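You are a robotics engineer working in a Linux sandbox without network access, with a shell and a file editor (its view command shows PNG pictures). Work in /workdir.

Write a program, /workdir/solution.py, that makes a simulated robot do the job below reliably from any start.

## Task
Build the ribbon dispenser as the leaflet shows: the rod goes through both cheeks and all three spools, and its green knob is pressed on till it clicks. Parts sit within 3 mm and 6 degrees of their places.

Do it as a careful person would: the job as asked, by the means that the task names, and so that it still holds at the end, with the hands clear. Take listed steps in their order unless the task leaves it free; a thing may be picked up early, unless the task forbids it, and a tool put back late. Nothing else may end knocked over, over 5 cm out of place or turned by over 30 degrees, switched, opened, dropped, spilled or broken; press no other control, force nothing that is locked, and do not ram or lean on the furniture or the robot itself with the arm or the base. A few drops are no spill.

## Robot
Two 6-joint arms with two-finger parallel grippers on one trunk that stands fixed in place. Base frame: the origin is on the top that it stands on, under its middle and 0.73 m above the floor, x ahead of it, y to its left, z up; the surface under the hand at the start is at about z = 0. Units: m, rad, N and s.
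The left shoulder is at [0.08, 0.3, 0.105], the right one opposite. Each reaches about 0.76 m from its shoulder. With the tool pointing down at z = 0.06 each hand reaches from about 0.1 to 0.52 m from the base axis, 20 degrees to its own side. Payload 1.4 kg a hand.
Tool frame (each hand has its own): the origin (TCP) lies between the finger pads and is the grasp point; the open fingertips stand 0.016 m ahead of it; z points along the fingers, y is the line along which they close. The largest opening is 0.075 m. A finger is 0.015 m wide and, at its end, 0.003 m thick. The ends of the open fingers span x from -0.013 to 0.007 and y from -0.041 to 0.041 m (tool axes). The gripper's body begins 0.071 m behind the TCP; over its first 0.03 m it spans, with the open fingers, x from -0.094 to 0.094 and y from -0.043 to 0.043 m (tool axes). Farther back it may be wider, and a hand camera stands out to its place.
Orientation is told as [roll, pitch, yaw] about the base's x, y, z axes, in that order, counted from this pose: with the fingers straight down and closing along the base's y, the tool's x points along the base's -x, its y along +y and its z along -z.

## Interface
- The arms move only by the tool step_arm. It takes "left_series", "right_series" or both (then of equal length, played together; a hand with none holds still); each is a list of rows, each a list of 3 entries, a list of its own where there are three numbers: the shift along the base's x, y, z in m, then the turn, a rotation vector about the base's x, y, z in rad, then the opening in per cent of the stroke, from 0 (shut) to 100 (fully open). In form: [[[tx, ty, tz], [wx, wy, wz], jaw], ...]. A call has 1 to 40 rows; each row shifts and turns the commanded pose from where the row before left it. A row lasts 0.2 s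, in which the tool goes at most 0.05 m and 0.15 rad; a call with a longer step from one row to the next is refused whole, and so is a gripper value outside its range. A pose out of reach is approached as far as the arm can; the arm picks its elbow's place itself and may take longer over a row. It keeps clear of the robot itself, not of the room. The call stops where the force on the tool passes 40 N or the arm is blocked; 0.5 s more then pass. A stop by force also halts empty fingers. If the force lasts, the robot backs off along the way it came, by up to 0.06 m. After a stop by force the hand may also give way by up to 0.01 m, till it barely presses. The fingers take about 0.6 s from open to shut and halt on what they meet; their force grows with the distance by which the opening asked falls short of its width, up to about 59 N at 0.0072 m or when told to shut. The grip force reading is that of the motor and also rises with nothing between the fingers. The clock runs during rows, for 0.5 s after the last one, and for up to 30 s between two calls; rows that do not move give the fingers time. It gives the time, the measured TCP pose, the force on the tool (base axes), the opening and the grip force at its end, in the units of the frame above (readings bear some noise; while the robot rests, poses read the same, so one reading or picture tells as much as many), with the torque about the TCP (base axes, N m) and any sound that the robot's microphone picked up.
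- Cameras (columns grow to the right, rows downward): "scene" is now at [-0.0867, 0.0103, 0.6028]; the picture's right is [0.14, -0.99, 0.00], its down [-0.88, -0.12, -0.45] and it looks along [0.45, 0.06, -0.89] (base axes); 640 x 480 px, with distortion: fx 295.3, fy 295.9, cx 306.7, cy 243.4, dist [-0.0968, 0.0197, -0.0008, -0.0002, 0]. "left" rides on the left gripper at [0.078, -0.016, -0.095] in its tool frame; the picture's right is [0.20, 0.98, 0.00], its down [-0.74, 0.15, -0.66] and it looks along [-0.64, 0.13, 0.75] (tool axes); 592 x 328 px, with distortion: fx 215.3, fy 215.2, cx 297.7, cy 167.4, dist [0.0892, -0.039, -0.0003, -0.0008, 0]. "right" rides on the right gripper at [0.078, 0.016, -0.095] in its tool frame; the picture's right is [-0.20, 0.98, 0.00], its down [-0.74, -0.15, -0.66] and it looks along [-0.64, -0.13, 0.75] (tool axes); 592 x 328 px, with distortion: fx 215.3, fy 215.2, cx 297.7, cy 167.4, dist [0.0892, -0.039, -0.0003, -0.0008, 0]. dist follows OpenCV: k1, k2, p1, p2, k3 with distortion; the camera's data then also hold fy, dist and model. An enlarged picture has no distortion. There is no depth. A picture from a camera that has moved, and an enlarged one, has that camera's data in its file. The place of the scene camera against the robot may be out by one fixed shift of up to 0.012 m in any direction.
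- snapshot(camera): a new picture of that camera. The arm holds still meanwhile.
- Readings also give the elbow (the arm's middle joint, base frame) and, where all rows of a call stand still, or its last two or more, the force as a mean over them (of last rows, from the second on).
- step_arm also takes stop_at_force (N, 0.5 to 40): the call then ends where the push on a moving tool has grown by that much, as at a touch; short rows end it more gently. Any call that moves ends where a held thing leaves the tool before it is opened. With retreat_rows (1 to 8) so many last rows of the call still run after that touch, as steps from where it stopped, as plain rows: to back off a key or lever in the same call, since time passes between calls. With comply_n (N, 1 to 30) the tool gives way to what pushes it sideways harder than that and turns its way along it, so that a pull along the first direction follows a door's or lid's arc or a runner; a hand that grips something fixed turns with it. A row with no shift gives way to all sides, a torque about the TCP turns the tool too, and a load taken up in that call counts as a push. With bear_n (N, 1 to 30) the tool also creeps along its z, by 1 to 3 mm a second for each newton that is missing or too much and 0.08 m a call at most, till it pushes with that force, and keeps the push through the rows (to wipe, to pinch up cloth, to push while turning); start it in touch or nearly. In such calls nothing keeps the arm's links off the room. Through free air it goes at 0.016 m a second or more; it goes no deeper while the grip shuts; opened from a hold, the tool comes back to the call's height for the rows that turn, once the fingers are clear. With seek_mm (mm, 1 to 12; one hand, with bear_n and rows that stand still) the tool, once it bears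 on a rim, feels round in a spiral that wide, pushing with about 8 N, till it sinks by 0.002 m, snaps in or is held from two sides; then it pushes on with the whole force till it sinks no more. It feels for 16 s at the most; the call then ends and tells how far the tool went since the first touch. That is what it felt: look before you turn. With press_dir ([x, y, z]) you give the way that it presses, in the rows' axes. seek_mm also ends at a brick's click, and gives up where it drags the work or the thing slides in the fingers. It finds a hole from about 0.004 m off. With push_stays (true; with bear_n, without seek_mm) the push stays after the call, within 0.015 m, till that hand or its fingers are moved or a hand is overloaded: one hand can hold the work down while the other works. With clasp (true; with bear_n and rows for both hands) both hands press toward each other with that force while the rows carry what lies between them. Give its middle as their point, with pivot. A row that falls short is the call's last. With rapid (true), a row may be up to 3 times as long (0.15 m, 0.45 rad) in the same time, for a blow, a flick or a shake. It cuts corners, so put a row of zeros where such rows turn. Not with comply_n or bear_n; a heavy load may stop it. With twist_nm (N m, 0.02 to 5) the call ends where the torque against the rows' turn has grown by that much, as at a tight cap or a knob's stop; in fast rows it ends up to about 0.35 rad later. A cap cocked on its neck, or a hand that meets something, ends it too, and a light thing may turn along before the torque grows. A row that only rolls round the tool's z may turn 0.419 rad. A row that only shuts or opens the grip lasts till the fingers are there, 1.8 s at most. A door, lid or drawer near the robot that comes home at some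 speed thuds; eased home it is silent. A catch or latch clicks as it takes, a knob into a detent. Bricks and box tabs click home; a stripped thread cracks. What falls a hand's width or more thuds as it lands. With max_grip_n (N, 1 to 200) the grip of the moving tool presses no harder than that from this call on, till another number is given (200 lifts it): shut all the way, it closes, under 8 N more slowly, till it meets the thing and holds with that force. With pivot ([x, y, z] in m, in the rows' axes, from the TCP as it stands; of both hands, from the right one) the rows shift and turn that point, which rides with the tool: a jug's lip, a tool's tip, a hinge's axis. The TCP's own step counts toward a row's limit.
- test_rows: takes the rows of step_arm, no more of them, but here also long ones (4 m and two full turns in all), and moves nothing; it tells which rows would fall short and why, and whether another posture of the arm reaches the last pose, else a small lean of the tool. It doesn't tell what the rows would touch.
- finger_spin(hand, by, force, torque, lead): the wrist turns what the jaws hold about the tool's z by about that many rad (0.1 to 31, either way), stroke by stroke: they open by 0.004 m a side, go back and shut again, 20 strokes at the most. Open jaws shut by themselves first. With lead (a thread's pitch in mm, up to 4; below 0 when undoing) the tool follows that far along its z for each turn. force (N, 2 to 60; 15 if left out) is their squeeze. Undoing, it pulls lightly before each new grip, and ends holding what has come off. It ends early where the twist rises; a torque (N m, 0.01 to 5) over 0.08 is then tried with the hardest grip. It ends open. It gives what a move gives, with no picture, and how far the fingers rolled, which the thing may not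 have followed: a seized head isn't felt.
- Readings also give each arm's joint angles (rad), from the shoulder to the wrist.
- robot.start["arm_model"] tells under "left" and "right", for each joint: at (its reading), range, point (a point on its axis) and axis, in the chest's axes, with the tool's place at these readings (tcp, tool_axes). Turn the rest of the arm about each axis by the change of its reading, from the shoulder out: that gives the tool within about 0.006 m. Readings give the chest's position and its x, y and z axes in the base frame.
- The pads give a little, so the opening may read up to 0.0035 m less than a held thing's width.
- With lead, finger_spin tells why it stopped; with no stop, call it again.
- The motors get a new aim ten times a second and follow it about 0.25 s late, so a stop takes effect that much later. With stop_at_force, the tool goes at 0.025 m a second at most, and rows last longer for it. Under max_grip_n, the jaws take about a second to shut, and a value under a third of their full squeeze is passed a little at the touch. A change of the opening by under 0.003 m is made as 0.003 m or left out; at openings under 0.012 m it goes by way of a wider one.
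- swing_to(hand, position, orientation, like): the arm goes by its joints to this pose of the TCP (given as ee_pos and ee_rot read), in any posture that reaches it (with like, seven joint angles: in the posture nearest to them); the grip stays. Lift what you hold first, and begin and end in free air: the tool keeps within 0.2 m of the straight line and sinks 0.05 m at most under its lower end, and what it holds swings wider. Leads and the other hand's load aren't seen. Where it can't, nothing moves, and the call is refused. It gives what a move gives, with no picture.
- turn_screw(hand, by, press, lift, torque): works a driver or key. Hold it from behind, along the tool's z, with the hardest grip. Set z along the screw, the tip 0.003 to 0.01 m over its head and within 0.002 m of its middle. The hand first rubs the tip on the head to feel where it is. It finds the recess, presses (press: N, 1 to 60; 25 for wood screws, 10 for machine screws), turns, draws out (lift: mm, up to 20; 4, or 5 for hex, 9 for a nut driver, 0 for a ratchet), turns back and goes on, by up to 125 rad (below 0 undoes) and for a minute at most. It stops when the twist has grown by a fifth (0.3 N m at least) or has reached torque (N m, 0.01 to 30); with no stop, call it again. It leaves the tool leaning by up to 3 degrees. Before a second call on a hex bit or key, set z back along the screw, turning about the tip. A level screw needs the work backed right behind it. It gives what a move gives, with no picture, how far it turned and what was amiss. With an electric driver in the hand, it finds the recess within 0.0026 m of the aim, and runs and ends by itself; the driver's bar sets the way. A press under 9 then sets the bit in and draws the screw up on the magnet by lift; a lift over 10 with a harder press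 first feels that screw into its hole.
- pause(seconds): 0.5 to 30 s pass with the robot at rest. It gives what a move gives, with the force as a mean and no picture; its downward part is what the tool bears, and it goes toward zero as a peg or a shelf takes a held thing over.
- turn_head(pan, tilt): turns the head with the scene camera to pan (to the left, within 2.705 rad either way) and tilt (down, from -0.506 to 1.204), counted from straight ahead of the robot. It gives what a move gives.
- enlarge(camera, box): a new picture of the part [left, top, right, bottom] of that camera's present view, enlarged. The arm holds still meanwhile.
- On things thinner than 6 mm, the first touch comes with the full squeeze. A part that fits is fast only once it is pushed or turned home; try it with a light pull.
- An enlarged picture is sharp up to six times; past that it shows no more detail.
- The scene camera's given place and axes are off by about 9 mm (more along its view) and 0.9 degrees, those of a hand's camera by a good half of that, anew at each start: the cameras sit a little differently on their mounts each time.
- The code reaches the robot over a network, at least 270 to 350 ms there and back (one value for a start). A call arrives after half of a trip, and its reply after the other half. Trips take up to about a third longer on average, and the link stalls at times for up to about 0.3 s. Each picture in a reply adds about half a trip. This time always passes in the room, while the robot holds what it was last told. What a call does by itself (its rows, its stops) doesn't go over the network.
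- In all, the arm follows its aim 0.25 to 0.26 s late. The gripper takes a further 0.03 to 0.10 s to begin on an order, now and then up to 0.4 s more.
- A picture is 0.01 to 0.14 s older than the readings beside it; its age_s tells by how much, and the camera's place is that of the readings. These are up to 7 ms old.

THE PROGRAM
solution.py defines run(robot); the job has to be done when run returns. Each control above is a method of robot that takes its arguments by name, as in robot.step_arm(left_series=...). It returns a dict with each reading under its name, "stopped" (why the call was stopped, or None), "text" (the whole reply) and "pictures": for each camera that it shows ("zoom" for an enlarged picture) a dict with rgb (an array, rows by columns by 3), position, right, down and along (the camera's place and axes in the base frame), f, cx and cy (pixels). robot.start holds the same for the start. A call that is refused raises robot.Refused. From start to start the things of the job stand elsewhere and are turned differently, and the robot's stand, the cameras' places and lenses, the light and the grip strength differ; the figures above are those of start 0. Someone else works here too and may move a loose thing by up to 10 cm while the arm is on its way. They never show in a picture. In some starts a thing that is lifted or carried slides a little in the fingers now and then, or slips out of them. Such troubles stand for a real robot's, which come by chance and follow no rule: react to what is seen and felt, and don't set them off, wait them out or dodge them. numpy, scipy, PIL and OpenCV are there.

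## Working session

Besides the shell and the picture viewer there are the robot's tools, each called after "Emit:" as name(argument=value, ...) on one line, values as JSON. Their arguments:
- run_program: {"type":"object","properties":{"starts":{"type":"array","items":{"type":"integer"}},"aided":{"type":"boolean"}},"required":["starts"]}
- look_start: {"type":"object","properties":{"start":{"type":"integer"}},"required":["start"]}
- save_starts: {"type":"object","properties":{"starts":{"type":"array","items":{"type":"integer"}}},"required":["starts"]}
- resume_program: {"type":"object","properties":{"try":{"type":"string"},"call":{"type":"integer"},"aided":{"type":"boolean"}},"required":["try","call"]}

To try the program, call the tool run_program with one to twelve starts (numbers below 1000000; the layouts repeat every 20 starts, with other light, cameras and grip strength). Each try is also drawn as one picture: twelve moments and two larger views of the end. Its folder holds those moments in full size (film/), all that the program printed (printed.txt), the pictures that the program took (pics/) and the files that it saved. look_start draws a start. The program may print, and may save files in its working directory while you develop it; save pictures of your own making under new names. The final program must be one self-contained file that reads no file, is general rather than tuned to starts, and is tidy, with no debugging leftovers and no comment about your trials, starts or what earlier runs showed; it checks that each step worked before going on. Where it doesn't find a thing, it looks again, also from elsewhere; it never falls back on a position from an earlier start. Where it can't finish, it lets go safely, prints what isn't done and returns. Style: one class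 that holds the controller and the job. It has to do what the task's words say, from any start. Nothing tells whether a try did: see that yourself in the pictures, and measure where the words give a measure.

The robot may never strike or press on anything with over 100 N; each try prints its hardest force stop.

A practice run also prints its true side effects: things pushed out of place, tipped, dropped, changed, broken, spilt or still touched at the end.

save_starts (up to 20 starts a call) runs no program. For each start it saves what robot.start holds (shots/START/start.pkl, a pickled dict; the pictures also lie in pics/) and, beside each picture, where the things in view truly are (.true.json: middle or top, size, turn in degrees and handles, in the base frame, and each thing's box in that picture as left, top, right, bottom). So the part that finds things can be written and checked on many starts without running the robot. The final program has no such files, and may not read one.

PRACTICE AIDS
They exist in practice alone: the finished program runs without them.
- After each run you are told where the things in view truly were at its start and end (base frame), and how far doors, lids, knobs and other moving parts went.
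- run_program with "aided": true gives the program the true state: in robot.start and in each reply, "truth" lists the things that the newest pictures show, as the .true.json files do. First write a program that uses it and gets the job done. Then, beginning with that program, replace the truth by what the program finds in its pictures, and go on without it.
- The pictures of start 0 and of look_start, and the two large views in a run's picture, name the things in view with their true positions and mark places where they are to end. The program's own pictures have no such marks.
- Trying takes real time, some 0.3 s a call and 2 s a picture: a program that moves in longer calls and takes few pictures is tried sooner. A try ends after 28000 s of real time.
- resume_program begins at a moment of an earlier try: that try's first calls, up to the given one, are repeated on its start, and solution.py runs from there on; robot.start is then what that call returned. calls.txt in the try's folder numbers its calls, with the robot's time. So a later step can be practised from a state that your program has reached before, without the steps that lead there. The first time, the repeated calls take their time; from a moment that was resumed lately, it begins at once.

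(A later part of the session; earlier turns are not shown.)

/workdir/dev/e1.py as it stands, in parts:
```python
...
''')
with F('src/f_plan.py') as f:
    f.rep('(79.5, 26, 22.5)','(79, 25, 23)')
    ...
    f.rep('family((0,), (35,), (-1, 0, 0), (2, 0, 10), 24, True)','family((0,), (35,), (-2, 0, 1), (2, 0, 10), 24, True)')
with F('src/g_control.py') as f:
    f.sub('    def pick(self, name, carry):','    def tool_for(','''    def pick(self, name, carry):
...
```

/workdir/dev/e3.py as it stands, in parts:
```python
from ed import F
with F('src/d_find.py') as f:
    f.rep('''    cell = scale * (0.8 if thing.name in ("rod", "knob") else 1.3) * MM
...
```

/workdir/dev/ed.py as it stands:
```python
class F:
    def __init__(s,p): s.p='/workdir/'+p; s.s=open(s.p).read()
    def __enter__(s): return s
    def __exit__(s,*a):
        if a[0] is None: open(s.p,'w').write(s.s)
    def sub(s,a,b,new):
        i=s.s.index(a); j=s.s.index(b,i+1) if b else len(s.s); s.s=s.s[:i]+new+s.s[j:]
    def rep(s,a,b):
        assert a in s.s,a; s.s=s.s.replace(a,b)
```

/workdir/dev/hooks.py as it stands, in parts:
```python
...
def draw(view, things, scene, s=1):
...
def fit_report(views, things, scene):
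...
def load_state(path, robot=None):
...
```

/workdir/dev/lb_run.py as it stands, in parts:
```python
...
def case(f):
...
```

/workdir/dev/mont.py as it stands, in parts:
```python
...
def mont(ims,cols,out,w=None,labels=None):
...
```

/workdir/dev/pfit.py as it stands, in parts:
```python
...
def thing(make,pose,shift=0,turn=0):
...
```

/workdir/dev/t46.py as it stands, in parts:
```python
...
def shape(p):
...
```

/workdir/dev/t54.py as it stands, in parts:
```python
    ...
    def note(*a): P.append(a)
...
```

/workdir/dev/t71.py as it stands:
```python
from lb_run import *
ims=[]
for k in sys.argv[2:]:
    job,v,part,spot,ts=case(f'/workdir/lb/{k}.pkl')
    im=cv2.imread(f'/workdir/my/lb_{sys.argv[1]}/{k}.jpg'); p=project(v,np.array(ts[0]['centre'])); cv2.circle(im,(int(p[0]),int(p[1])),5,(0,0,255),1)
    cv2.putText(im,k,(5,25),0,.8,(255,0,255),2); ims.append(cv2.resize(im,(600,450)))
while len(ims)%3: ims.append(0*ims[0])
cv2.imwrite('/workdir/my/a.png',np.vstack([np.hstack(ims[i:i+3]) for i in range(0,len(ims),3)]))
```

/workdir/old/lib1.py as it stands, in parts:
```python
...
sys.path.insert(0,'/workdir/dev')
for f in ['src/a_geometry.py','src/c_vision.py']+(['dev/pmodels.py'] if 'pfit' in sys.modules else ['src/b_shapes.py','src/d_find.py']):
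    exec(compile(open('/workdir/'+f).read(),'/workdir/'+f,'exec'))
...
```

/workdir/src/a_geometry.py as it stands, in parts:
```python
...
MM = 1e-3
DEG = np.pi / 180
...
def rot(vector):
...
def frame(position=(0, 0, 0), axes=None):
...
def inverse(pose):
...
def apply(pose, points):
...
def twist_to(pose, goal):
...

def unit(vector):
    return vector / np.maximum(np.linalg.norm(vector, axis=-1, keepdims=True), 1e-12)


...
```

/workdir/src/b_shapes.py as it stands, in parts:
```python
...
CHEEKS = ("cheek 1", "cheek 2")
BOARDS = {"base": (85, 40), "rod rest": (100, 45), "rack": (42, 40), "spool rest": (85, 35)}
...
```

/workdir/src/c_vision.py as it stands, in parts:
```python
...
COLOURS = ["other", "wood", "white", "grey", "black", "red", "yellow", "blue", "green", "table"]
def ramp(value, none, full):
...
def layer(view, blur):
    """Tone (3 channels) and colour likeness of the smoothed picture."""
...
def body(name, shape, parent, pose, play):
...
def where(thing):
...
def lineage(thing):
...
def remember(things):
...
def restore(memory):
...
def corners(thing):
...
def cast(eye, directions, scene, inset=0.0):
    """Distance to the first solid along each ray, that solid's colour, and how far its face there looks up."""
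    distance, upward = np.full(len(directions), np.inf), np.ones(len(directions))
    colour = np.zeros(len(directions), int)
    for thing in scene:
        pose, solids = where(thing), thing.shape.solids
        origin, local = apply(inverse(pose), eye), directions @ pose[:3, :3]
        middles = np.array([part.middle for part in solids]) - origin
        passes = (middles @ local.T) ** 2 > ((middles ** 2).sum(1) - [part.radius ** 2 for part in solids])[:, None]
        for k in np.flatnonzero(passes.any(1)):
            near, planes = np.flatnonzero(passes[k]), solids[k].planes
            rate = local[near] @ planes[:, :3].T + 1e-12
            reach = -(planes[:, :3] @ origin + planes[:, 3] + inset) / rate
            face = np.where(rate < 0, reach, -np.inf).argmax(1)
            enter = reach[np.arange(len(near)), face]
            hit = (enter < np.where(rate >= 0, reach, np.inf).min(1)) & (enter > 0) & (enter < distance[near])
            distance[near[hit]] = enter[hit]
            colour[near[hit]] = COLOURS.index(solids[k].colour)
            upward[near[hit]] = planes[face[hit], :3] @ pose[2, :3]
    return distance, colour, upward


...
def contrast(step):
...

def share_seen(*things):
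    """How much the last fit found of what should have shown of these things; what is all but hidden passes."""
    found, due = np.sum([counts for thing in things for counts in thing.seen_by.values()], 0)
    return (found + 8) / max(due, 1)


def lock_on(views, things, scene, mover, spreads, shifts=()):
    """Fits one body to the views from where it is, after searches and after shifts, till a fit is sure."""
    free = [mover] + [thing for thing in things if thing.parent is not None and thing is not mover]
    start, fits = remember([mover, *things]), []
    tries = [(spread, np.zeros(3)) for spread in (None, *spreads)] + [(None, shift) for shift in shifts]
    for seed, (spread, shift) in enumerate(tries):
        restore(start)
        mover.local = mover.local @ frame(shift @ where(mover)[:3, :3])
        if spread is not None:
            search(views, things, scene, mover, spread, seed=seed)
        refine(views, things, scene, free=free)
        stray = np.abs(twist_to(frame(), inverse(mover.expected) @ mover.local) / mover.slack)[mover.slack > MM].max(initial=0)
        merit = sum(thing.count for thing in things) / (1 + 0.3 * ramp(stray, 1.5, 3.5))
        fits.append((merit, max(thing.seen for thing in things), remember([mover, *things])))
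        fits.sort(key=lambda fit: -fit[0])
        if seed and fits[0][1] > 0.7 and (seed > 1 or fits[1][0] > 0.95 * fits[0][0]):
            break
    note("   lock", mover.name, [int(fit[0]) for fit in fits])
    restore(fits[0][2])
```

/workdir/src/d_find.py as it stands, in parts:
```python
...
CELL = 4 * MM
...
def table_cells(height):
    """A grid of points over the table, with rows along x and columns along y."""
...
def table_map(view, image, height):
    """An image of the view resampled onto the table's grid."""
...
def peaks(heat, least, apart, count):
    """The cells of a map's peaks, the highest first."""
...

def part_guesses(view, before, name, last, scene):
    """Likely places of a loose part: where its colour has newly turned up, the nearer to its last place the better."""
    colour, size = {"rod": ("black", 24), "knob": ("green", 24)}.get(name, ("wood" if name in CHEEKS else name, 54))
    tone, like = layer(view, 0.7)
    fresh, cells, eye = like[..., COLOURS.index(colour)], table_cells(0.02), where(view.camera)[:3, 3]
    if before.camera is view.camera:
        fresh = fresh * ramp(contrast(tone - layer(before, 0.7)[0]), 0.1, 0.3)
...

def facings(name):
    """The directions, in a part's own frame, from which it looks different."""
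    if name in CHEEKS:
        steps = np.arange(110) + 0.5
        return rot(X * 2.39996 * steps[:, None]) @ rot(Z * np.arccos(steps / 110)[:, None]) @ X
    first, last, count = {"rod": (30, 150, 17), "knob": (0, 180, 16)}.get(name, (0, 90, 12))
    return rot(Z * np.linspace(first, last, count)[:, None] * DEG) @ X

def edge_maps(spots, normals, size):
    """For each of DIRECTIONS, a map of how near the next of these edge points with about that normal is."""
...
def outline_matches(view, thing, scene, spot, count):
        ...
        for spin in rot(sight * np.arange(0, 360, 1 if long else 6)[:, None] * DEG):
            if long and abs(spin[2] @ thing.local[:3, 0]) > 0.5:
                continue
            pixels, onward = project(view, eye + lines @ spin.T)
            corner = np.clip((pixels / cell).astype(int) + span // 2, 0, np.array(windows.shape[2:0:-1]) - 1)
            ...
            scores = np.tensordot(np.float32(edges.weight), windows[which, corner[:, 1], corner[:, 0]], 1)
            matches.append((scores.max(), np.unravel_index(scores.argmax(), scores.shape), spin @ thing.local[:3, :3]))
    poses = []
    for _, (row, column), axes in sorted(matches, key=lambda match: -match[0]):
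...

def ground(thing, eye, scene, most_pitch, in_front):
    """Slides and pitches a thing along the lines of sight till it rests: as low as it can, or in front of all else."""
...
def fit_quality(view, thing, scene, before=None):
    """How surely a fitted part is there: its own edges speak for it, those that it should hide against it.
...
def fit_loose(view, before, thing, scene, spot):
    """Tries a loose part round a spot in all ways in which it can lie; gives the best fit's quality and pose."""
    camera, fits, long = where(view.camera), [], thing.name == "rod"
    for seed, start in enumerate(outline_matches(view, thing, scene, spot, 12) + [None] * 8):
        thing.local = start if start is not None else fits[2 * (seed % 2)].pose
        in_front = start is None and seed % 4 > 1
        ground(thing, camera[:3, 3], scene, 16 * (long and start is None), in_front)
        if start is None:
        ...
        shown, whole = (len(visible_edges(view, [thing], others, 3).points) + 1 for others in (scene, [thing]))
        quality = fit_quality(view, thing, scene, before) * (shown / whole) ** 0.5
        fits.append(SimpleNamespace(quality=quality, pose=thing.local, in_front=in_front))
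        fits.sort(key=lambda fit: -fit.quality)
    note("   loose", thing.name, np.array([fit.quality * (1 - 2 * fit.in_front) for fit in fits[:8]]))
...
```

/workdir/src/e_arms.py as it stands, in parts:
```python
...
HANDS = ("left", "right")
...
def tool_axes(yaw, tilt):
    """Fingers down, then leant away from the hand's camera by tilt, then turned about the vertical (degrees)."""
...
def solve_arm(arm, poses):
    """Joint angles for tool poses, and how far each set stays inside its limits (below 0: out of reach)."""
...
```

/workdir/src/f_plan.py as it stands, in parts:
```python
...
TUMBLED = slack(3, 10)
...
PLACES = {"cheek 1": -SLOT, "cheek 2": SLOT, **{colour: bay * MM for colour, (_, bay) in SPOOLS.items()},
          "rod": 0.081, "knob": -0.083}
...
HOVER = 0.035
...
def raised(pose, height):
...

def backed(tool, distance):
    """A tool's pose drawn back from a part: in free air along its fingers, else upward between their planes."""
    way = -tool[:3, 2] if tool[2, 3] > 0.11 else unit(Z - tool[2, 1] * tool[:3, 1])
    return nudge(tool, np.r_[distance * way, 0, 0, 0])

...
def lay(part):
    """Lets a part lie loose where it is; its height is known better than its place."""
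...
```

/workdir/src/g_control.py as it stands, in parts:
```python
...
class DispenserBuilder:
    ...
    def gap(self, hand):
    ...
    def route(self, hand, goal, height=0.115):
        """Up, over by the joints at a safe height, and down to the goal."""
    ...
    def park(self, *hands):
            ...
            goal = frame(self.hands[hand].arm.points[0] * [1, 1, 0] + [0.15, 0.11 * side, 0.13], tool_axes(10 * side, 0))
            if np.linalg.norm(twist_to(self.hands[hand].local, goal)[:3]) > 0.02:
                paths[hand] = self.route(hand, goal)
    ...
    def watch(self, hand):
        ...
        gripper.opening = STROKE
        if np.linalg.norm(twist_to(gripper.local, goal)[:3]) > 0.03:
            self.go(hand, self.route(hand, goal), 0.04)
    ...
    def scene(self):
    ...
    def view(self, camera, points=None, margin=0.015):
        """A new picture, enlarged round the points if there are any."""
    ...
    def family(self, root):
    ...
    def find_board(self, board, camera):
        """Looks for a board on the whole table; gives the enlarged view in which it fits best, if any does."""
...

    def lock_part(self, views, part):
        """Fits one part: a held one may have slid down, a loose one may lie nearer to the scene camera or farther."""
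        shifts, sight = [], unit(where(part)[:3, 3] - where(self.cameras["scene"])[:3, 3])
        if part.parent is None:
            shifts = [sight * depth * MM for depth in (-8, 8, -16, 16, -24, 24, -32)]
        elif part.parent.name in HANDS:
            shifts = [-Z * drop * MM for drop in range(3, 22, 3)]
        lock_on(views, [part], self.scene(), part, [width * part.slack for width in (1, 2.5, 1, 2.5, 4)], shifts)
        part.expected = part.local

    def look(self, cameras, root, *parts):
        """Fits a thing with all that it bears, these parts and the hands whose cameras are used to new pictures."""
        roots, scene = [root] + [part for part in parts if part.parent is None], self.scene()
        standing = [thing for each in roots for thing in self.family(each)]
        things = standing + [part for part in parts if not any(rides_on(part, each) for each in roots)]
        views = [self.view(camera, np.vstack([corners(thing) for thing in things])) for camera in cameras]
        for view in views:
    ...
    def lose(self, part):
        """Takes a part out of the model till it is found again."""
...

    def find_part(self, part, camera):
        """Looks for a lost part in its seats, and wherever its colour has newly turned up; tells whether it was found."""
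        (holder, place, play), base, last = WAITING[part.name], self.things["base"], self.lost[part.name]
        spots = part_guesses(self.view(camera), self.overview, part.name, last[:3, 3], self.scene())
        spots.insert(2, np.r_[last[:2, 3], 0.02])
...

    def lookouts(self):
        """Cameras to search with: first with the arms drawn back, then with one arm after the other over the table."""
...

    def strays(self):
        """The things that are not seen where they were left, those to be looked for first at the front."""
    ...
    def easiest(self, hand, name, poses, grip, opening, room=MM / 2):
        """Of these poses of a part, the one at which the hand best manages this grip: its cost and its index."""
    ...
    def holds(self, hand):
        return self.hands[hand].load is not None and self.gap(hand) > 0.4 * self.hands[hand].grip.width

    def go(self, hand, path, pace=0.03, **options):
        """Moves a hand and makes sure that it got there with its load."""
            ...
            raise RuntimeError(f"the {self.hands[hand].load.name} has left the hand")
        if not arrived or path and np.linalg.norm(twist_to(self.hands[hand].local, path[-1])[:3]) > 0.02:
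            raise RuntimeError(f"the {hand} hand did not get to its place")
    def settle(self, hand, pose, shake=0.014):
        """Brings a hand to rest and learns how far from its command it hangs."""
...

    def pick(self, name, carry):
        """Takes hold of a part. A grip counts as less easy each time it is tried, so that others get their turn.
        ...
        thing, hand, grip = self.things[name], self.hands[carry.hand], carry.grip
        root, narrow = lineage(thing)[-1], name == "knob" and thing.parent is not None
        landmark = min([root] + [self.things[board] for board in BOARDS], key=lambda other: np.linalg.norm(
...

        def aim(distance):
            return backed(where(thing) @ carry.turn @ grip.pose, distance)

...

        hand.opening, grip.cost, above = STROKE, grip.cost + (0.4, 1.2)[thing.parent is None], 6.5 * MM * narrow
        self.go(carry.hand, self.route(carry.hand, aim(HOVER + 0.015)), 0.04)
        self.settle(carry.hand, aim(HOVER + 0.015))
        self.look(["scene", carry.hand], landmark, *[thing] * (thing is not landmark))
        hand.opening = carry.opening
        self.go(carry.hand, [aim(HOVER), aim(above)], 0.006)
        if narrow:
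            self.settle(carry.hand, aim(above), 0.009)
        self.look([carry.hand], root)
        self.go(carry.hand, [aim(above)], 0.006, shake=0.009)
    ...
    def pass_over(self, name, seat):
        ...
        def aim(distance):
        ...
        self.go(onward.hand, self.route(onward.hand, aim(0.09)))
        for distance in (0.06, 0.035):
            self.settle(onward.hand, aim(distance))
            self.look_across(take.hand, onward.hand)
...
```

View /workdir/my/a.png

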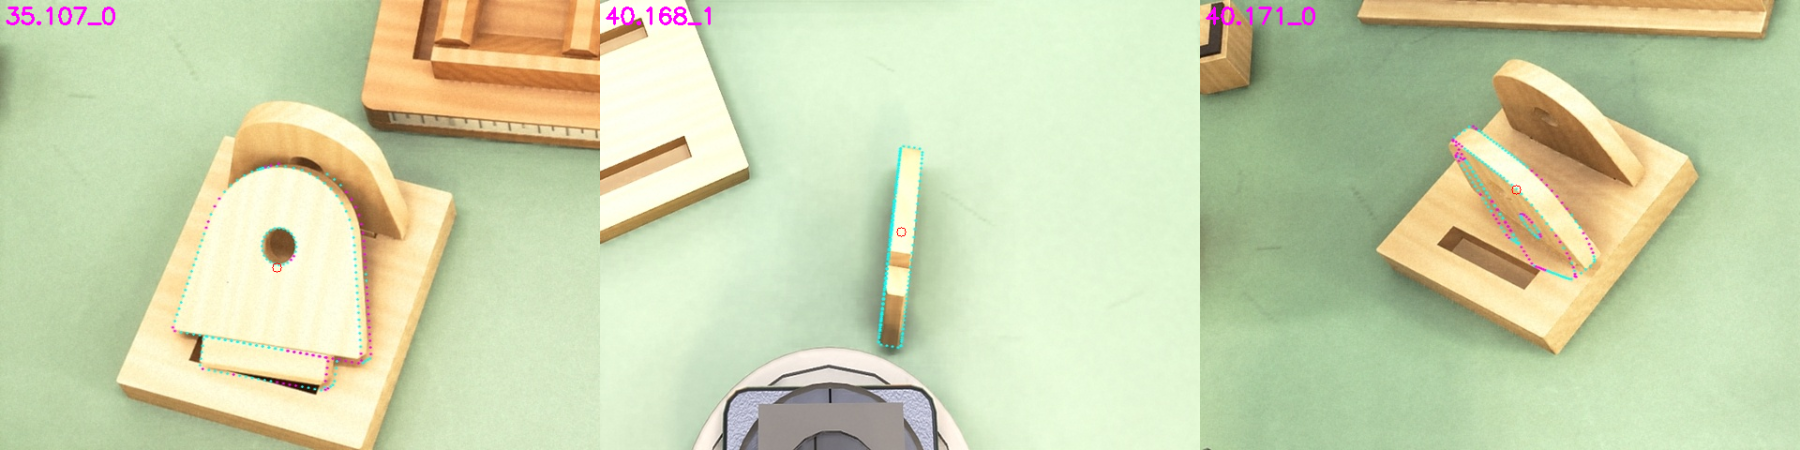

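```bash
cd /workdir/dev && cat > e4.py <<'EOF'
from ed import F
with F('src/d_find.py') as f:
    f.rep('''        steps = np.arange(110) + 0.5
        return rot(X * 2.39996 * steps[:, None]) @ rot(Z * np.arccos(steps / 110)[:, None]) @ X
''','''        steps = np.arange(200)[:, None] + 0.5
        return rot(X * 137.508 * DEG * steps) @ rot(Z * np.arccos((steps / 200) ** 1.3)) @ X
''')
    f.rep('''def edge_maps(''','''def likelihood(name, axes):
    """A weight for a part's attitude: a cheek mostly lies flat, or stands on its tab or on a side."""
    ups = np.array([X, -X, Z, (0, 0.98, -0.2), (0, -0.98, -0.2)])
    return 1 - 0.18 * (name in CHEEKS) * ramp((ups @ axes[2, :3]).max(), np.cos(8 * DEG), np.cos(25 * DEG))


def edge_maps(''')
    f.rep('''            if long and abs(spin[2] @ thing.local[:3, 0]) > 0.5:
                continue
''','''            axes = spin @ thing.local[:3, :3]
            if long and abs(axes[2, 0]) > 0.5:
                continue
''')
    f.rep('''            matches.append((scores.max(), np.unravel_index(scores.argmax(), scores.shape), spin @ thing.local[:3, :3]))
''','''            matches.append((scores.max() * likelihood(thing.name, axes), divmod(scores.argmax(), span), axes))
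''')
    f.rep('''        fits.sort(key=lambda fit: -fit.quality)''','''        fits.sort(key=lambda fit: -fit.quality * likelihood(thing.name, fit.pose))''')
EOF
python3 e4.py; export OMP_NUM_THREADS=1; (timeout 560 python3 lb_run.py n2 '28.*_c?' > ../my/lb_n2a.txt 2>&1 &) ; timeout 560 python3 lb_run.py n2 '35.10[17]*' '35.11[035]*' '39*' '4*' > ../my/lb_n2b.txt 2>&1; cat ../my/lb_n2[ab].txt | sed -E 's/(OK|BAD) \[[^]]*\]/\1/; s/ (cheek .|red|yellow|blue|rod|knob) q//' | paste - - | expand -t 52; python3 t71.py n2 $(grep -h BAD ../my/lb_n2[ab].txt | cut -d' ' -f1)
```

```text
28.52_c1 0.87 [-2. -1.  0.] OK t 90 6s              28.52_c2 0.58 [-2. -1.  0.] OK t 90 5s
28.53_c1 0.69 [-2. -0.  0.] OK t 90 6s              28.53_c2 0.63 [-1.  0.  1.] OK t 43 7s
28.54_c1 0.54 [-5. -4. 11.] BAD t 0 6s              28.54_c2 0.78 [-2. -1.  1.] OK t 90 6s
28.55_c1 0.51 [-14. -12.  15.] BAD t 0 6s           28.55_c2 0.74 [-1. -1.  1.] OK t 103 5s
28.56_c1 0.68 [-1.  0.  0.] OK t 103 6s             28.56_c2 0.68 [-2. -1.  0.] OK t 90 6s
28.57_c1 0.87 [-2.  0.  0.] OK t 90 6s              28.57_c2 0.60 [-6. -4. 10.] BAD t 0 6s
28.58_c1 0.78 [-2. -1.  1.] OK t 90 6s              28.58_c2 0.79 [-1. -0. -0.] OK t 0 6s
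28.59_c1 0.82 [-2.  0.  1.] OK t 103 6s             28.59_c2 0.65 [-37.  -2.   7.] BAD t 90 7s
35.101_0 0.78 [-1. -0.  1.] OK t 90 7s              35.107_0 0.63 [-6. -4. 14.] BAD t 59 7s
35.110_0 0.86 [-2.  0.  1.] OK t 90 6s              35.113_0 0.77 [-1.  1. -0.] OK t 0 6s
35.115_0 0.89 [-2. -0.  0.] OK t 90 6s              35.115_1 0.72 [-2. -0.  1.] OK t 90 5s
39.161_0 0.74 [-1. -1.  1.] OK t 90 6s              39.161_4 0.92 [-2.  0.  1.] OK t 90 6s
39.165_1 0.81 [-2. -1. -0.] OK t 96 6s              39.169_0 0.75 [-2. -0.  1.] OK t 90 6s
39.169_1 0.86 [-2. -1.  1.] OK t 102 6s             40.160_0 0.68 [-2.  0. -1.] OK t 71 6s
40.160_1 0.66 [-2. -1.  9.] OK t 101 6s             40.162_0 0.82 [-2.  0.  2.] OK t 90 5s
40.163_0 0.66 [-1. -0.  1.] OK t 90 6s              40.163_1 0.73 [-2. -0.  0.] OK t 90 6s
40.163_2 0.80 [-1. -0. -0.] OK t 109 6s             40.164_0 0.62 [-1.  1. -0.] OK t 0 6s
40.166_0 0.81 [-1.  0. -0.] OK t 0 6s               40.166_1 0.90 [-2.  0.  1.] OK t 90 5s
40.167_0 0.72 [-2.  1. -0.] OK t 0 6s               40.168_0 0.76 [-1. -0. -0.] OK t 96 6s
40.168_1 0.93 [-1.  0.  1.] OK t 103 5s             40.170_0 0.82 [-0. -0. -0.] OK t 0 6s
40.170_1 0.72 [-1. -0.  1.] OK t 90 6s              40.171_0 0.79 [-2. -0.  1.] OK t 0 6s
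40.171_1 0.83 [-2. -1.  1.] OK t 72 6s              40.172_1 0.52 [-1. -0.  0.] OK t 90 5s
```

View /workdir/my/a.png

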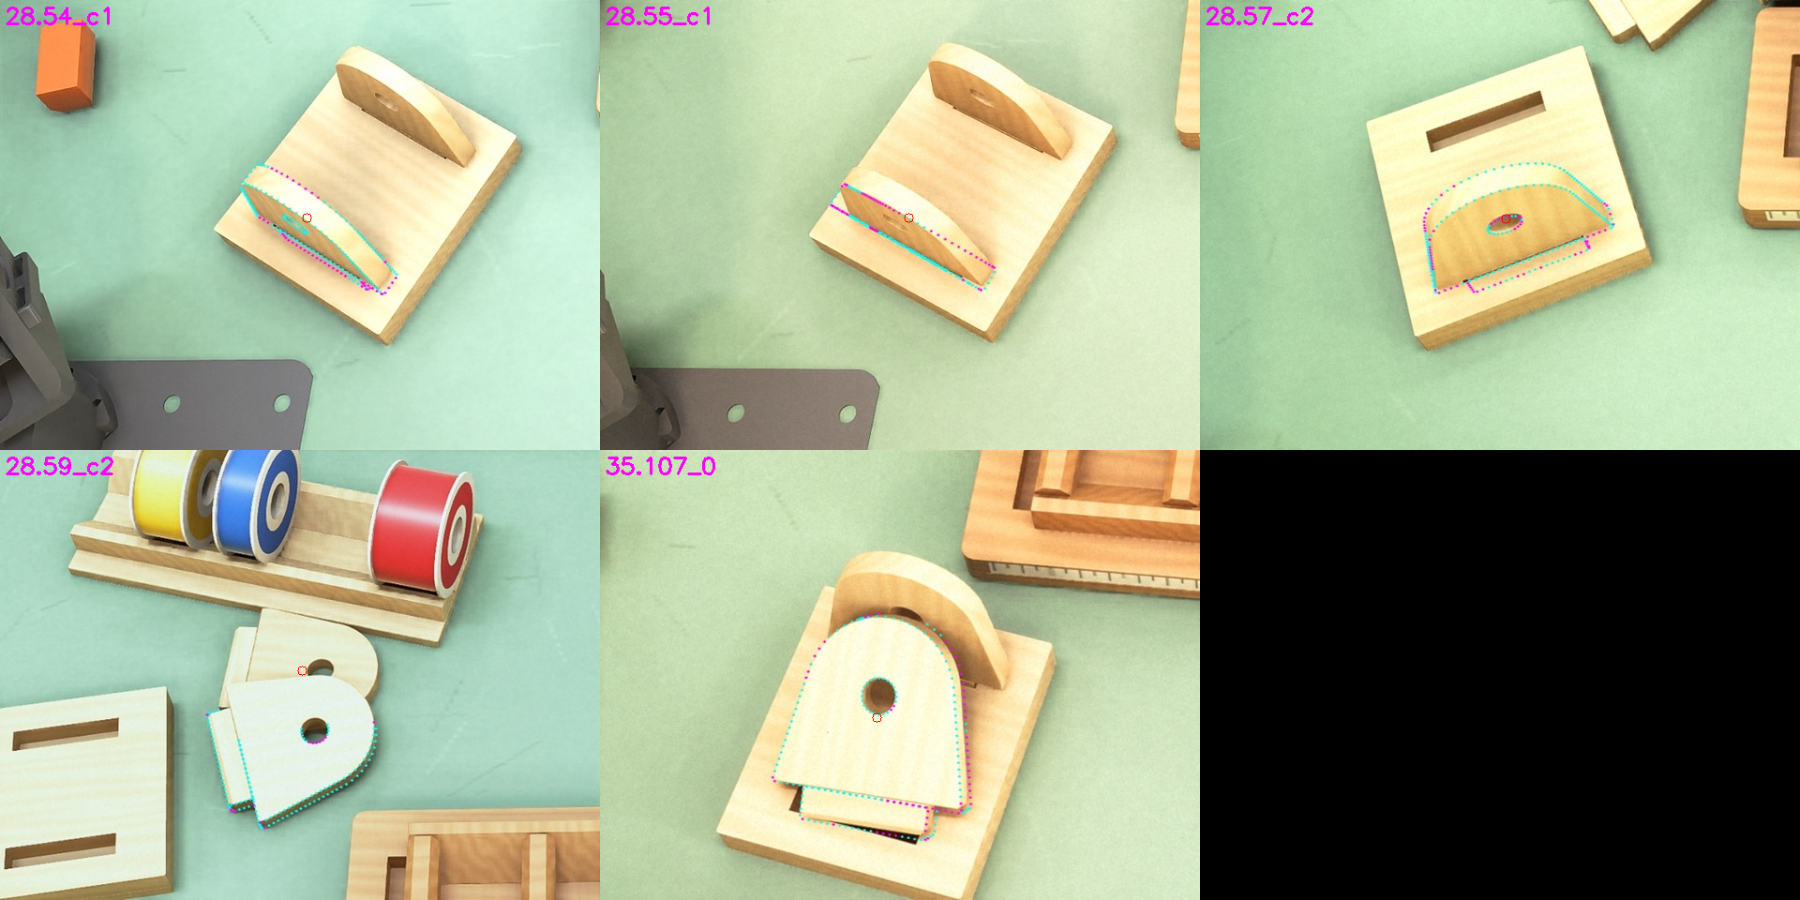

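```bash
cd /workdir/dev && cat > lb_neg.py <<'EOF'
from lb_run import *
rng=np.random.default_rng(int(sys.argv[1])); os.makedirs('/workdir/my/neg',exist_ok=True)
fs=sorted(glob.glob('/workdir/lb/*.pkl')); t0=time.time()
for f in rng.permutation(fs):
    if time.time()-t0>500: break
    job,v,part,spot,ts=case(f); k=os.path.basename(f)[:-4]
    if part.name=='rod': continue
    fit_loose(v,job.overview,part,job.scene(),spot)
    for name in ['cheek 1']*2+[str(rng.choice(['red','yellow','blue','knob','knob','yellow','rod']))]:
        ghost=body(name,job.shapes[name],None,frame(-9*Z),TUMBLED)
        s=spot+np.r_[rng.uniform(-.04,.04,2),0]
        q,_=fit_loose(v,job.overview,ghost,job.scene()+[ghost],s)
        print(k,name.split()[0],'%.2f'%q,flush=True)
        cv2.imwrite(f'/workdir/my/neg/{q:.2f}_{k}.jpg',draw(v,[ghost],job.scene()+[ghost])[:,:,::-1])
EOF
export OMP_NUM_THREADS=1; (python3 lb_neg.py 1 > ../my/neg1.txt 2>&1 &); python3 lb_neg.py 2 > ../my/neg2.txt 2>&1; for n in cheek red yellow blue knob rod; do echo $n $(grep -h " $n " ../my/neg?.txt | cut -d' ' -f3 | sort -r); done; grep -v " -\?0\." ../my/neg?.txt | tail; python3 - <<'EOF'
import glob,cv2
from mont import mont
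fs=sorted(glob.glob('/workdir/my/neg/0*'))[::-1][:8]
mont([cv2.imread(f)[:,:,::-1].copy() for f in fs],4,'/workdir/my/a.png',450,[f[16:] for f in fs])
EOF
```

```text
cheek 0.57 0.56 0.55 0.54 0.54 0.52 0.52 0.52 0.50 0.50 0.50 0.49 0.48 0.46 0.46 0.44 0.42 0.41 0.36 0.35 0.34 0.33 0.33 0.30 0.29 0.29 0.29 0.29 0.29 0.27 0.27 0.25 0.24 0.23 0.22 0.21 0.20 0.20 0.20 0.19 0.19 0.18 0.16 0.15 0.14 0.14 0.14 0.13 0.12 0.12 0.11 0.11 0.10 0.10 0.10 0.10 0.09 0.07 0.06 0.03 0.02 0.01 0.00 0.00 0.00 0.00 0.00 -0.50 -0.43 -0.40 -0.18 -0.15 -0.14 -0.09 -0.08 -0.07 -0.06 -0.03 -0.02 -0.01
red 0.06 0.03 -0.39 -0.12 -0.07
yellow 0.07 0.06 0.05 0.03 0.02 0.01 0.00 -1.01 -0.22 -0.10 -0.06 -0.00
blue 0.40 0.27 0.23 0.01
knob 0.17 0.05 0.05 0.01 0.00 0.00 0.00 -0.16 -0.15 -0.11 -0.03 -0.03 -0.01
rod 0.37 0.05 0.05 -0.28 -0.21 -0.08
../my/neg2.txt:28.53_yellow yellow -1.01
```

View /workdir/my/a.png

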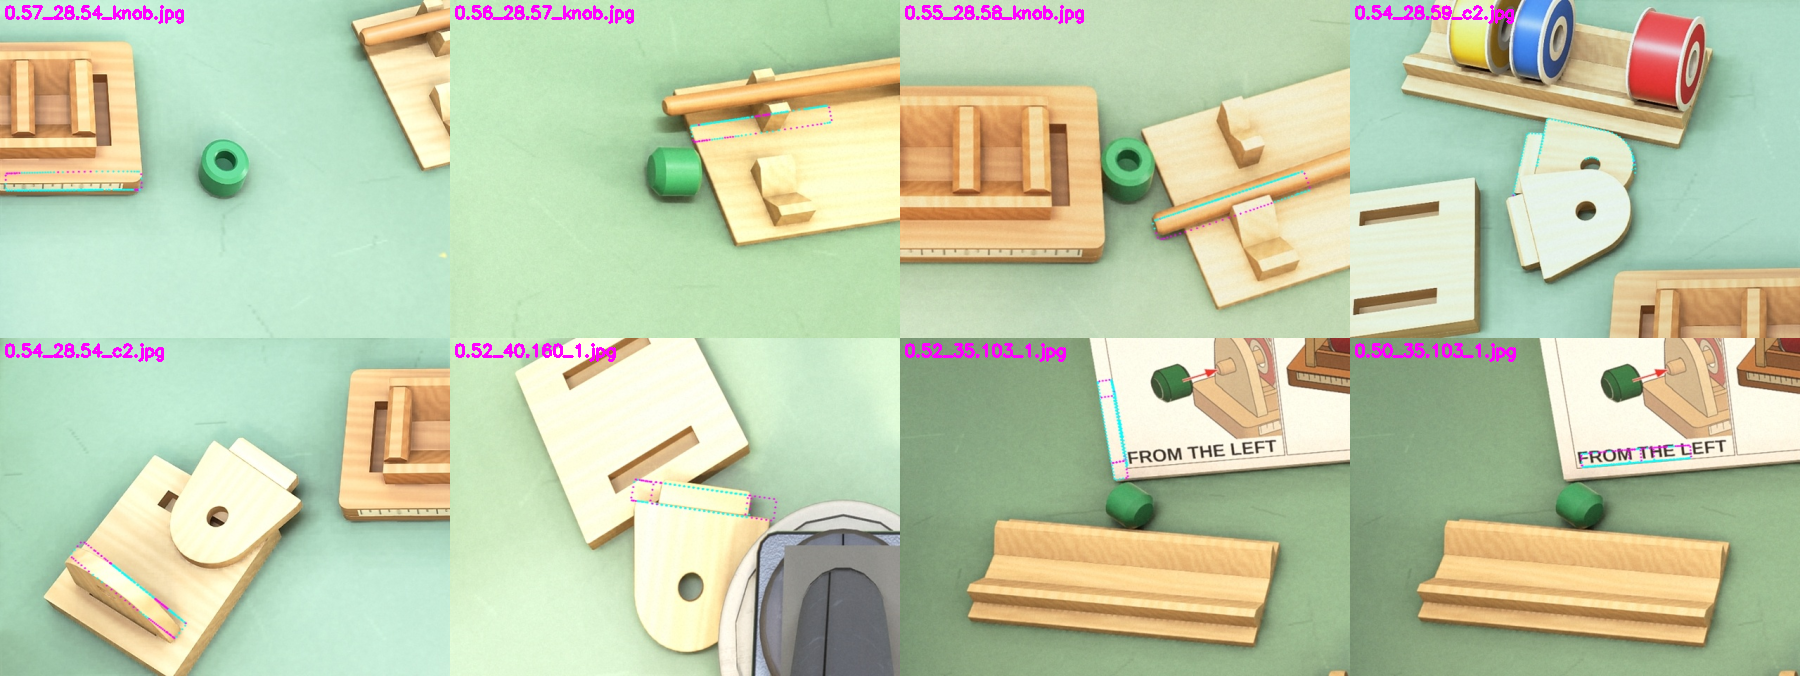

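```bash
cd /workdir/dev && cat > e5.py <<'EOF'
from ed import F
with F('src/d_find.py') as f:
    f.sub('def part_guesses(','def facings(','''def in_sight(view, scene):
    """For each cell of the table's grid, whether none of these things hides it."""
    cells, eye = table_cells(0.02), where(view.camera)[:3, 3]
    return (cast(eye, unit(cells - eye).reshape(-1, 3), scene)[0] > 2).reshape(cells.shape[:2])


def table_news(view, before, robot):
    """For each cell of the table's grid, whether a thing may have come there: it has changed or is out of sight."""
    same = ramp(contrast(layer(view, 0.7)[0] - layer(before, 0.7)[0]), 0.3, 0.1)
    return 1 - table_map(view, same, 0.02) * in_sight(view, robot)


def part_guesses(view, news, name, last, scene):
    """Likely places of a loose part: where its colour has newly turned up, the nearer to its last place the better."""
    colour, size = {"rod": ("black", 24), "knob": ("green", 24)}.get(name, ("wood" if name in CHEEKS else name, 54))
    cells, shown = table_cells(0.02), in_sight(view, [thing for thing in scene if thing.name not in BOARDS])
    fresh = table_map(view, layer(view, 0.7)[1][..., COLOURS.index(colour)], 0.02) * news * shown
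    heat = cv2.GaussianBlur(fresh, (0, 0), size * MM / 3 / CELL) / (1 + np.square((cells - last)[..., :2] / 0.15).sum(-1))
    return [cells[cell] for cell in peaks(heat, 0.02, 9, 6)]


''')
    f.rep('''        quality = fit_quality(view, thing, scene, before) * (shown / whole) ** 0.5
''','''        edge_on = (thing.name in CHEEKS) * ramp(abs(unit(apply(inverse(thing.local), eye))[0]), 0.2, 0.1)
        quality = fit_quality(view, thing, scene, before) * (shown / whole) ** 0.5 - 0.22 * edge_on
''')
    f.rep('''    camera, fits, long = where(view.camera), [], thing.name == "rod"
''','''    eye, fits, long = where(view.camera)[:3, 3], [], thing.name == "rod"
''')
    f.rep('camera[:3, 3], scene','eye, scene')
with F('src/c_vision.py') as f:
    f.sub('def lock_on(','        if spread is not None','''def lock_on(views, things, scene, mover, spreads, places=()):
    """Fits one body to the views from where it is, after searches and from other places, till a fit is sure."""
    free = [mover] + [thing for thing in things if thing.parent is not None and thing is not mover]
    start, fits = remember([mover, *things]), []
    tries = [(spread, where(mover)) for spread in (None, *spreads)] + [(None, place) for place in places]
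    for seed, (spread, place) in enumerate(tries):
        restore(start)
        mover.local = inverse(where(mover.parent)) @ place
''')
with F('src/g_control.py') as f:
    f.sub('    def lock_part(','    def look(','''    def lock_part(self, views, part):
        """Fits one part. A held one may have slid down; a loose one may lie otherwise than it seemed from one side."""
        places, pose, scene = [], where(part), self.scene()
        if part.parent is None:
            sight = unit(pose[:3, 3] - where(self.cameras["scene"])[:3, 3])
            places = [frame(sight * depth * MM) @ pose for depth in (-8, 8, -16, 16, -24, 24, -32)]
            if part.name != "rod":
                before = remember([part])
                places.append(fit_loose(views[-1], None, part, scene, pose[:3, 3])[1])
                restore(before)
        elif part.parent.name in HANDS:
            places = [raised(pose, -drop * MM) for drop in range(3, 22, 3)]
        lock_on(views, [part], scene, part, [width * part.slack for width in (1, 2.5, 1, 2.5, 4)], places)
        part.expected = part.local

''')
    f.rep('''    def find_part(self, part, camera):''','''    def find_part(self, part, camera, news):''')
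    f.rep('part_guesses(self.view(camera), self.overview, part.name','part_guesses(self.view(camera), news, part.name')
    f.sub('    def lookouts(','    def strays(','''    def lookouts(self, near):
        """Cameras to search with: first with the arms drawn back, then with one arm after the other over the table."""
        yield "scene"
        for name, hand in sorted(self.hands.items(), key=lambda item: -item[1].side * near[1]):
            for yaw, reach in ((35, 0.2), (-15, 0.2), (-65, 0.2), (-35, 0.32)):
                spot = hand.arm.points[0] * [1, 1, 0] + rot(Z * yaw * hand.side * DEG) @ [reach, 0, 0.13]
                self.go(name, self.route(name, frame(spot, tool_axes(yaw * hand.side, -10))), 0.04)
                yield name
            yield "scene"
            self.park(name)

    def find(self, thing):
        """Searches for a thing from one place after another; only an empty holder may stay unfound."""
        before, lookouts = remember(self.family(thing)), self.lookouts(self.lost.get(thing.name, thing.local)[:3, 3])
        if thing.name in BOARDS:
            found = any(self.find_board(thing, camera) for camera in lookouts)
        else:
            news = table_news(self.view("scene"), self.overview, self.scene()[len(self.things):])
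            found = any(self.find_part(thing, camera, news) for camera in lookouts)
        if not found:
            restore(before)
            if thing.name in ("base", *PLACES) or len(before) > 1:
                raise RuntimeError(f"the {thing.name} is not in sight")
        self.lost.pop(thing.name, None)
        self.park(*HANDS)

''')
    f.rep('''        return self.hands[hand].load is not None and self.gap(hand) > 0.4 * self.hands[hand].grip.width
''','''        gripper = self.hands[hand]
        return gripper.load is not None and self.gap(hand) > 0.4 * gripper.grip.width and self.reading[hand + "_grasp_force"] > 5
''')
    f.rep('''        hand.opening = carry.opening
        self.go(carry.hand, [aim(HOVER), aim(above)], 0.006)
''','''        if name in PLACES and thing.parent is None and \\
                self.easiest(carry.hand, name, [where(thing) @ carry.turn], grip, carry.opening, -5 * MM)[1] is None:
            raise RuntimeError(f"the {name} lies otherwise than it seemed")
        hand.opening = carry.opening
        self.go(carry.hand, [aim(HOVER), aim(above)], 0.006)
''')
EOF
python3 e5.py; cat > t73.py <<'EOF'
from lb_run import *
job=load_state('/workdir/lb/40.160_0.pkl')
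for name,hand in job.hands.items():
  for tilt in (-10,-20):
    for yaw, reach in ((35, 0.2), (-15, 0.2), (-65, 0.2), (-35, 0.32)):
        spot = hand.arm.points[0] * [1, 1, 0] + rot(Z * yaw * hand.side * DEG) @ [reach, 0, 0.13]
        a,m=solve_arm(hand.arm,[frame(spot, tool_axes(yaw * hand.side, tilt))]); print(name,tilt,yaw,spot,a,m)
EOF
python3 t73.py | head -8; grep -hoE " g[0-9.]+/[0-9]+" ../runs/042*/log.txt | awk -F'[g/]' '$2>3 {print $3}' | sort -n | uniq -c | tr '\n' ';'
```

```text
left -10 35 [0.22 0.41 0.13] [[-0.61  0.05  1.8   1.47  1.57 -0.  ]] [0.07]
left -10 -15 [0.25 0.25 0.13] [[ 0.26  0.05  1.8   1.47  1.57 -0.  ]] [0.07]
left -10 -65 [0.14 0.12 0.13] [[ 1.13  0.05  1.8   1.47  1.57 -0.  ]] [0.07]
left -10 -35 [0.32 0.12 0.13] [[ 0.61  0.53  1.17  1.61  1.57 -0.  ]] [-0.07]
left -20 35 [0.22 0.41 0.13] [[-0.61  0.2   1.7   1.59  1.57 -0.  ]] [-0.05]
left -20 -15 [0.25 0.25 0.13] [[ 0.26  0.2   1.7   1.59  1.57 -0.  ]] [-0.05]
left -20 -65 [0.14 0.12 0.13] [[ 1.13  0.2   1.7   1.59  1.57 -0.  ]] [-0.05]
left -20 -35 [0.32 0.12 0.13] [[ 0.61  0.72  0.94  1.83  1.57 -0.  ]] [-0.29]
    996 0;      1 1;      5 31;     21 32;     41 33;     66 34;     29 35;     43 36;     41 37;     29 38;      5 39;     37 40;     25 41;     45 42;     17 43;     11 44;      9 46;      1 47;     23 48;      7 49;    118 50;     98 51;    351 52;     19 53;    111 54;    108 55;    127 56;    102 57;     25 58;    193 59;     16 60;
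```

```bash
cd /workdir/dev && cat > e6.py <<'EOF'
from ed import F
with F('src/g_control.py') as f:
    f.rep('tool_axes(yaw * hand.side, -10)','tool_axes(yaw * hand.side, 0)')
    f.rep('((35, 0.2), (-15, 0.2), (-65, 0.2), (-35, 0.32))','((35, 0.18), (-15, 0.18), (-65, 0.19), (-35, 0.3))')
    f.rep('''            if part.name != "rod":
                before = remember([part])
                places.append(fit_loose(views[-1], None, part, scene, pose[:3, 3])[1])
                restore(before)
''','')
    f.rep('''        """Fits one part. A held one may have slid down; a loose one may lie otherwise than it seemed from one side."""
        places, pose, scene = [], where(part), self.scene()
''','''        """Fits one part: a held one may have slid down, a loose one may lie nearer to the scene camera or farther."""
        places, pose = [], where(part)
''')
    f.rep('lock_on(views, [part], scene, part, [width','lock_on(views, [part], self.scene(), part, [width')
    f.rep('''    def pick(self, name, carry):''','''    def sight_loose(self, hand, part):
        """Fits a loose part and the hand above it; where that hand's camera disagrees, it finds the part anew."""
        board = min((self.things[name] for name in BOARDS), key=lambda other: distance(other.local, part.local))
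        try:
            self.look(["scene", hand], *[board] * (distance(board.local, part.local) < 0.16), part)
            share = share_seen(part, camera=hand)
        except RuntimeError:
            share = 0.0
        if share < 0.5:
            before, view = remember([part]), self.view(hand, corners(part), 0.04)
            quality = fit_loose(view, None, part, self.scene(), part.local[:3, 3])[0]
            note("ANEW", share, quality, fit_report([view], [part], self.scene()))
            if quality > max(share, 0.45):
                lay(part)
            elif share > 0.3:
                restore(before)
            else:
                self.lose(part)
                raise RuntimeError(f"the {part.name} is not where it seemed to be")

    def pick(self, name, carry):''')
    f.sub('''        root, narrow = lineage''','''        def aim(distance):''','''        loose, narrow = thing.parent is None and name in PLACES, thing.parent is not None and name == "knob"

''')
    f.rep('def aim(distance):\n            return backed(where(thing) @ carry.turn @ grip.pose, distance)','def aim(lift):\n            return backed(where(thing) @ carry.turn @ grip.pose, lift)')
    f.rep('(0.4, 1.2)[thing.parent is None]','(1.2 if loose else 0.4)')
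    f.sub('''        self.look(["scene", carry.hand], landmark''','''        hand.opening = carry.opening''','''        if loose:
            self.sight_loose(carry.hand, thing)
            if self.easiest(carry.hand, name, [where(thing) @ carry.turn], grip, carry.opening, -5 * MM)[1] is None:
                raise RuntimeError(f"the {name} lies otherwise than it seemed")
        else:
            self.look(["scene", carry.hand], *reversed(lineage(thing)))
''')
    f.rep('self.look([carry.hand], root)','self.look([carry.hand], lineage(thing)[-1])')
    f.rep('np.linalg.norm(twist_to(self.hands[hand].local, goal)[:3]) > 0.02','distance(self.hands[hand].local, goal) > 0.02')
    f.rep('np.linalg.norm(twist_to(gripper.local, goal)[:3]) > 0.03','distance(gripper.local, goal) > 0.03')
    f.rep('np.linalg.norm(twist_to(self.hands[hand].local, path[-1])[:3]) > 0.02','distance(self.hands[hand].local, path[-1]) > 0.02')
    f.rep('''        def aim(distance):
            return backed(where(self.things[name]) @ onward.turn @ onward.grip.pose, distance)''','''        def aim(short):
            return backed(where(self.things[name]) @ onward.turn @ onward.grip.pose, short)''')
    f.rep('''        for distance in (0.06, 0.035):
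            self.settle(onward.hand, aim(distance))''','''        for short in (0.06, 0.035):
            self.settle(onward.hand, aim(short))''')
with F('src/a_geometry.py') as f:
    f.rep('''def unit(vector):''','''def distance(pose, other):
    return float(np.linalg.norm(pose[:3, 3] - other[:3, 3]))


def unit(vector):''')
with F('src/c_vision.py') as f:
    f.sub('def share_seen(','    return (found + 8)','''def share_seen(*things, camera=None):
    """How much the last fit found of what should have shown of these things; what is all but hidden passes."""
    counts = [pair for thing in things for name, pair in thing.seen_by.items() if camera in (None, name)]
    found, due = np.sum(counts, 0)
''')
    f.rep('''    distance, upward = np.full''','''    depth, upward = np.full''')
    f.rep('distance[near]','depth[near]'); f.rep('distance[near[hit]]','depth[near[hit]]'); f.rep('return distance, colour','return depth, colour')
with F('src/f_plan.py') as f:
    f.rep('def backed(tool, distance):','def backed(tool, length):'); f.rep('distance * way','length * way')
EOF
python3 e6.py; cd ..; grep -n "distance" src/*.py | cut -c1-140; cat dev/t54.py; grep -n "CHECKPOINT trouble\|out of reach" runs/040_start1{60,63,68,72}/log.txt | cut -c1-130 | awk -F: 'c[$1]++<7'
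```

```text
src/a_geometry.py:49:def distance(pose, other):
src/d_find.py:25:    return cv2.distanceTransform(cv2.medianBlur(bare.astype(np.uint8), 3), cv2.DIST_L2, 5) * CELL
src/d_find.py:100:    return np.array([ramp(cv2.distanceTransform(image, cv2.DIST_L2, 3), 2.6, 0.4) for image in maps])
src/f_plan.py:138:    """For the base at each spot and yaw, its distance to each obstacle (middle, yaw, half size, height)."""
src/g_control.py:139:            if distance(self.hands[hand].local, goal) > 0.02:
src/g_control.py:151:        if distance(gripper.local, goal) > 0.03:
src/g_control.py:443:        if not arrived or path and distance(self.hands[hand].local, path[-1]) > 0.02:
src/g_control.py:473:        board = min((self.things[name] for name in BOARDS), key=lambda other: distance(other.local, part.local))
src/g_control.py:475:            self.look(["scene", hand], *[board] * (distance(board.local, part.local) < 0.16), part)
from lib import *
for a in sys.argv[1:]:
    n,c=a.split(':'); j=state(n,int(c),''); j.grips={k:grips(k) for k in j.grips}; j.meets_body=lambda *a:False
    name=j.missing()[0]; t0=time.time(); P=[]
    def note(*a): P.append(a)
    take,on,m=j.best_pass(name,where(j.things['base'])@frame((PLACES[name],0,AXIS)))
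    for p in sorted(P,key=lambda p:p[4][0])[:0]: print(*p)
    print(name,take.hand,m,'\n',m@inverse(take.grip.pose)@on.turn@on.grip.pose,time.time()-t0)
for i,g in enumerate(grips('cheek 1')): print(i,g.pose[:3,3]/MM,g.pose[:3,2],g.pose[:3,1], round(clearance(apply(frame(Z)@g.pose,j.bulk('left',g.width+.001)),[body('c',j.shapes['cheek 1'],None,frame(Z),None)])/MM,1))
runs/040_start160/log.txt:57:[48 80] CHECKPOINT trouble
runs/040_start160/log.txt:206:[136 317] CHECKPOINT trouble
runs/040_start160/log.txt:265:[169 419] CHECKPOINT trouble
runs/040_start160/log.txt:287:[184 431] TROUBLE RuntimeError('the cheek 2 is out of reach') 
runs/040_start160/log.txt:288:[184 431] CHECKPOINT trouble
runs/040_start160/log.txt:310:[199 447] TROUBLE RuntimeError('the cheek 2 is out of reach') 
runs/040_start160/log.txt:311:[199 447] CHECKPOINT trouble
runs/040_start163/log.txt:57:[48 84] CHECKPOINT trouble
runs/040_start163/log.txt:210:[140 338] CHECKPOINT trouble
runs/040_start163/log.txt:267:[173 408] CHECKPOINT trouble
runs/040_start163/log.txt:306:[196 454] CHECKPOINT trouble
runs/040_start163/log.txt:326:[209 470] TROUBLE RuntimeError('the cheek 2 is out of reach') 
runs/040_start163/log.txt:327:[209 470] CHECKPOINT trouble
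runs/040_start163/log.txt:347:[222 486] TROUBLE RuntimeError('the cheek 2 is out of reach') 
runs/040_start168/log.txt:24:[26 38] CHECKPOINT trouble
runs/040_start168/log.txt:58:[49 79] CHECKPOINT trouble
runs/040_start168/log.txt:92:[72 125] CHECKPOINT trouble
runs/040_start168/log.txt:168:[123 220] CHECKPOINT trouble
runs/040_start168/log.txt:302:[204 404] CHECKPOINT trouble
runs/040_start168/log.txt:346:[230 418] TROUBLE RuntimeError('the cheek 2 is out of reach') 
runs/040_start168/log.txt:347:[230 418] CHECKPOINT trouble
runs/040_start172/log.txt:57:[48 80] CHECKPOINT trouble
runs/040_start172/log.txt:161:[113 194] CHECKPOINT trouble
runs/040_start172/log.txt:209:[142 206] TROUBLE RuntimeError('the cheek 2 is out of reach') 
runs/040_start172/log.txt:210:[142 206] CHECKPOINT trouble
runs/040_start172/log.txt:230:[155 297] TROUBLE RuntimeError('the cheek 2 is out of reach') 
runs/040_start172/log.txt:231:[155 297] CHECKPOINT trouble
runs/040_start172/log.txt:251:[168 312] TROUBLE RuntimeError('the cheek 2 is out of reach') 
```

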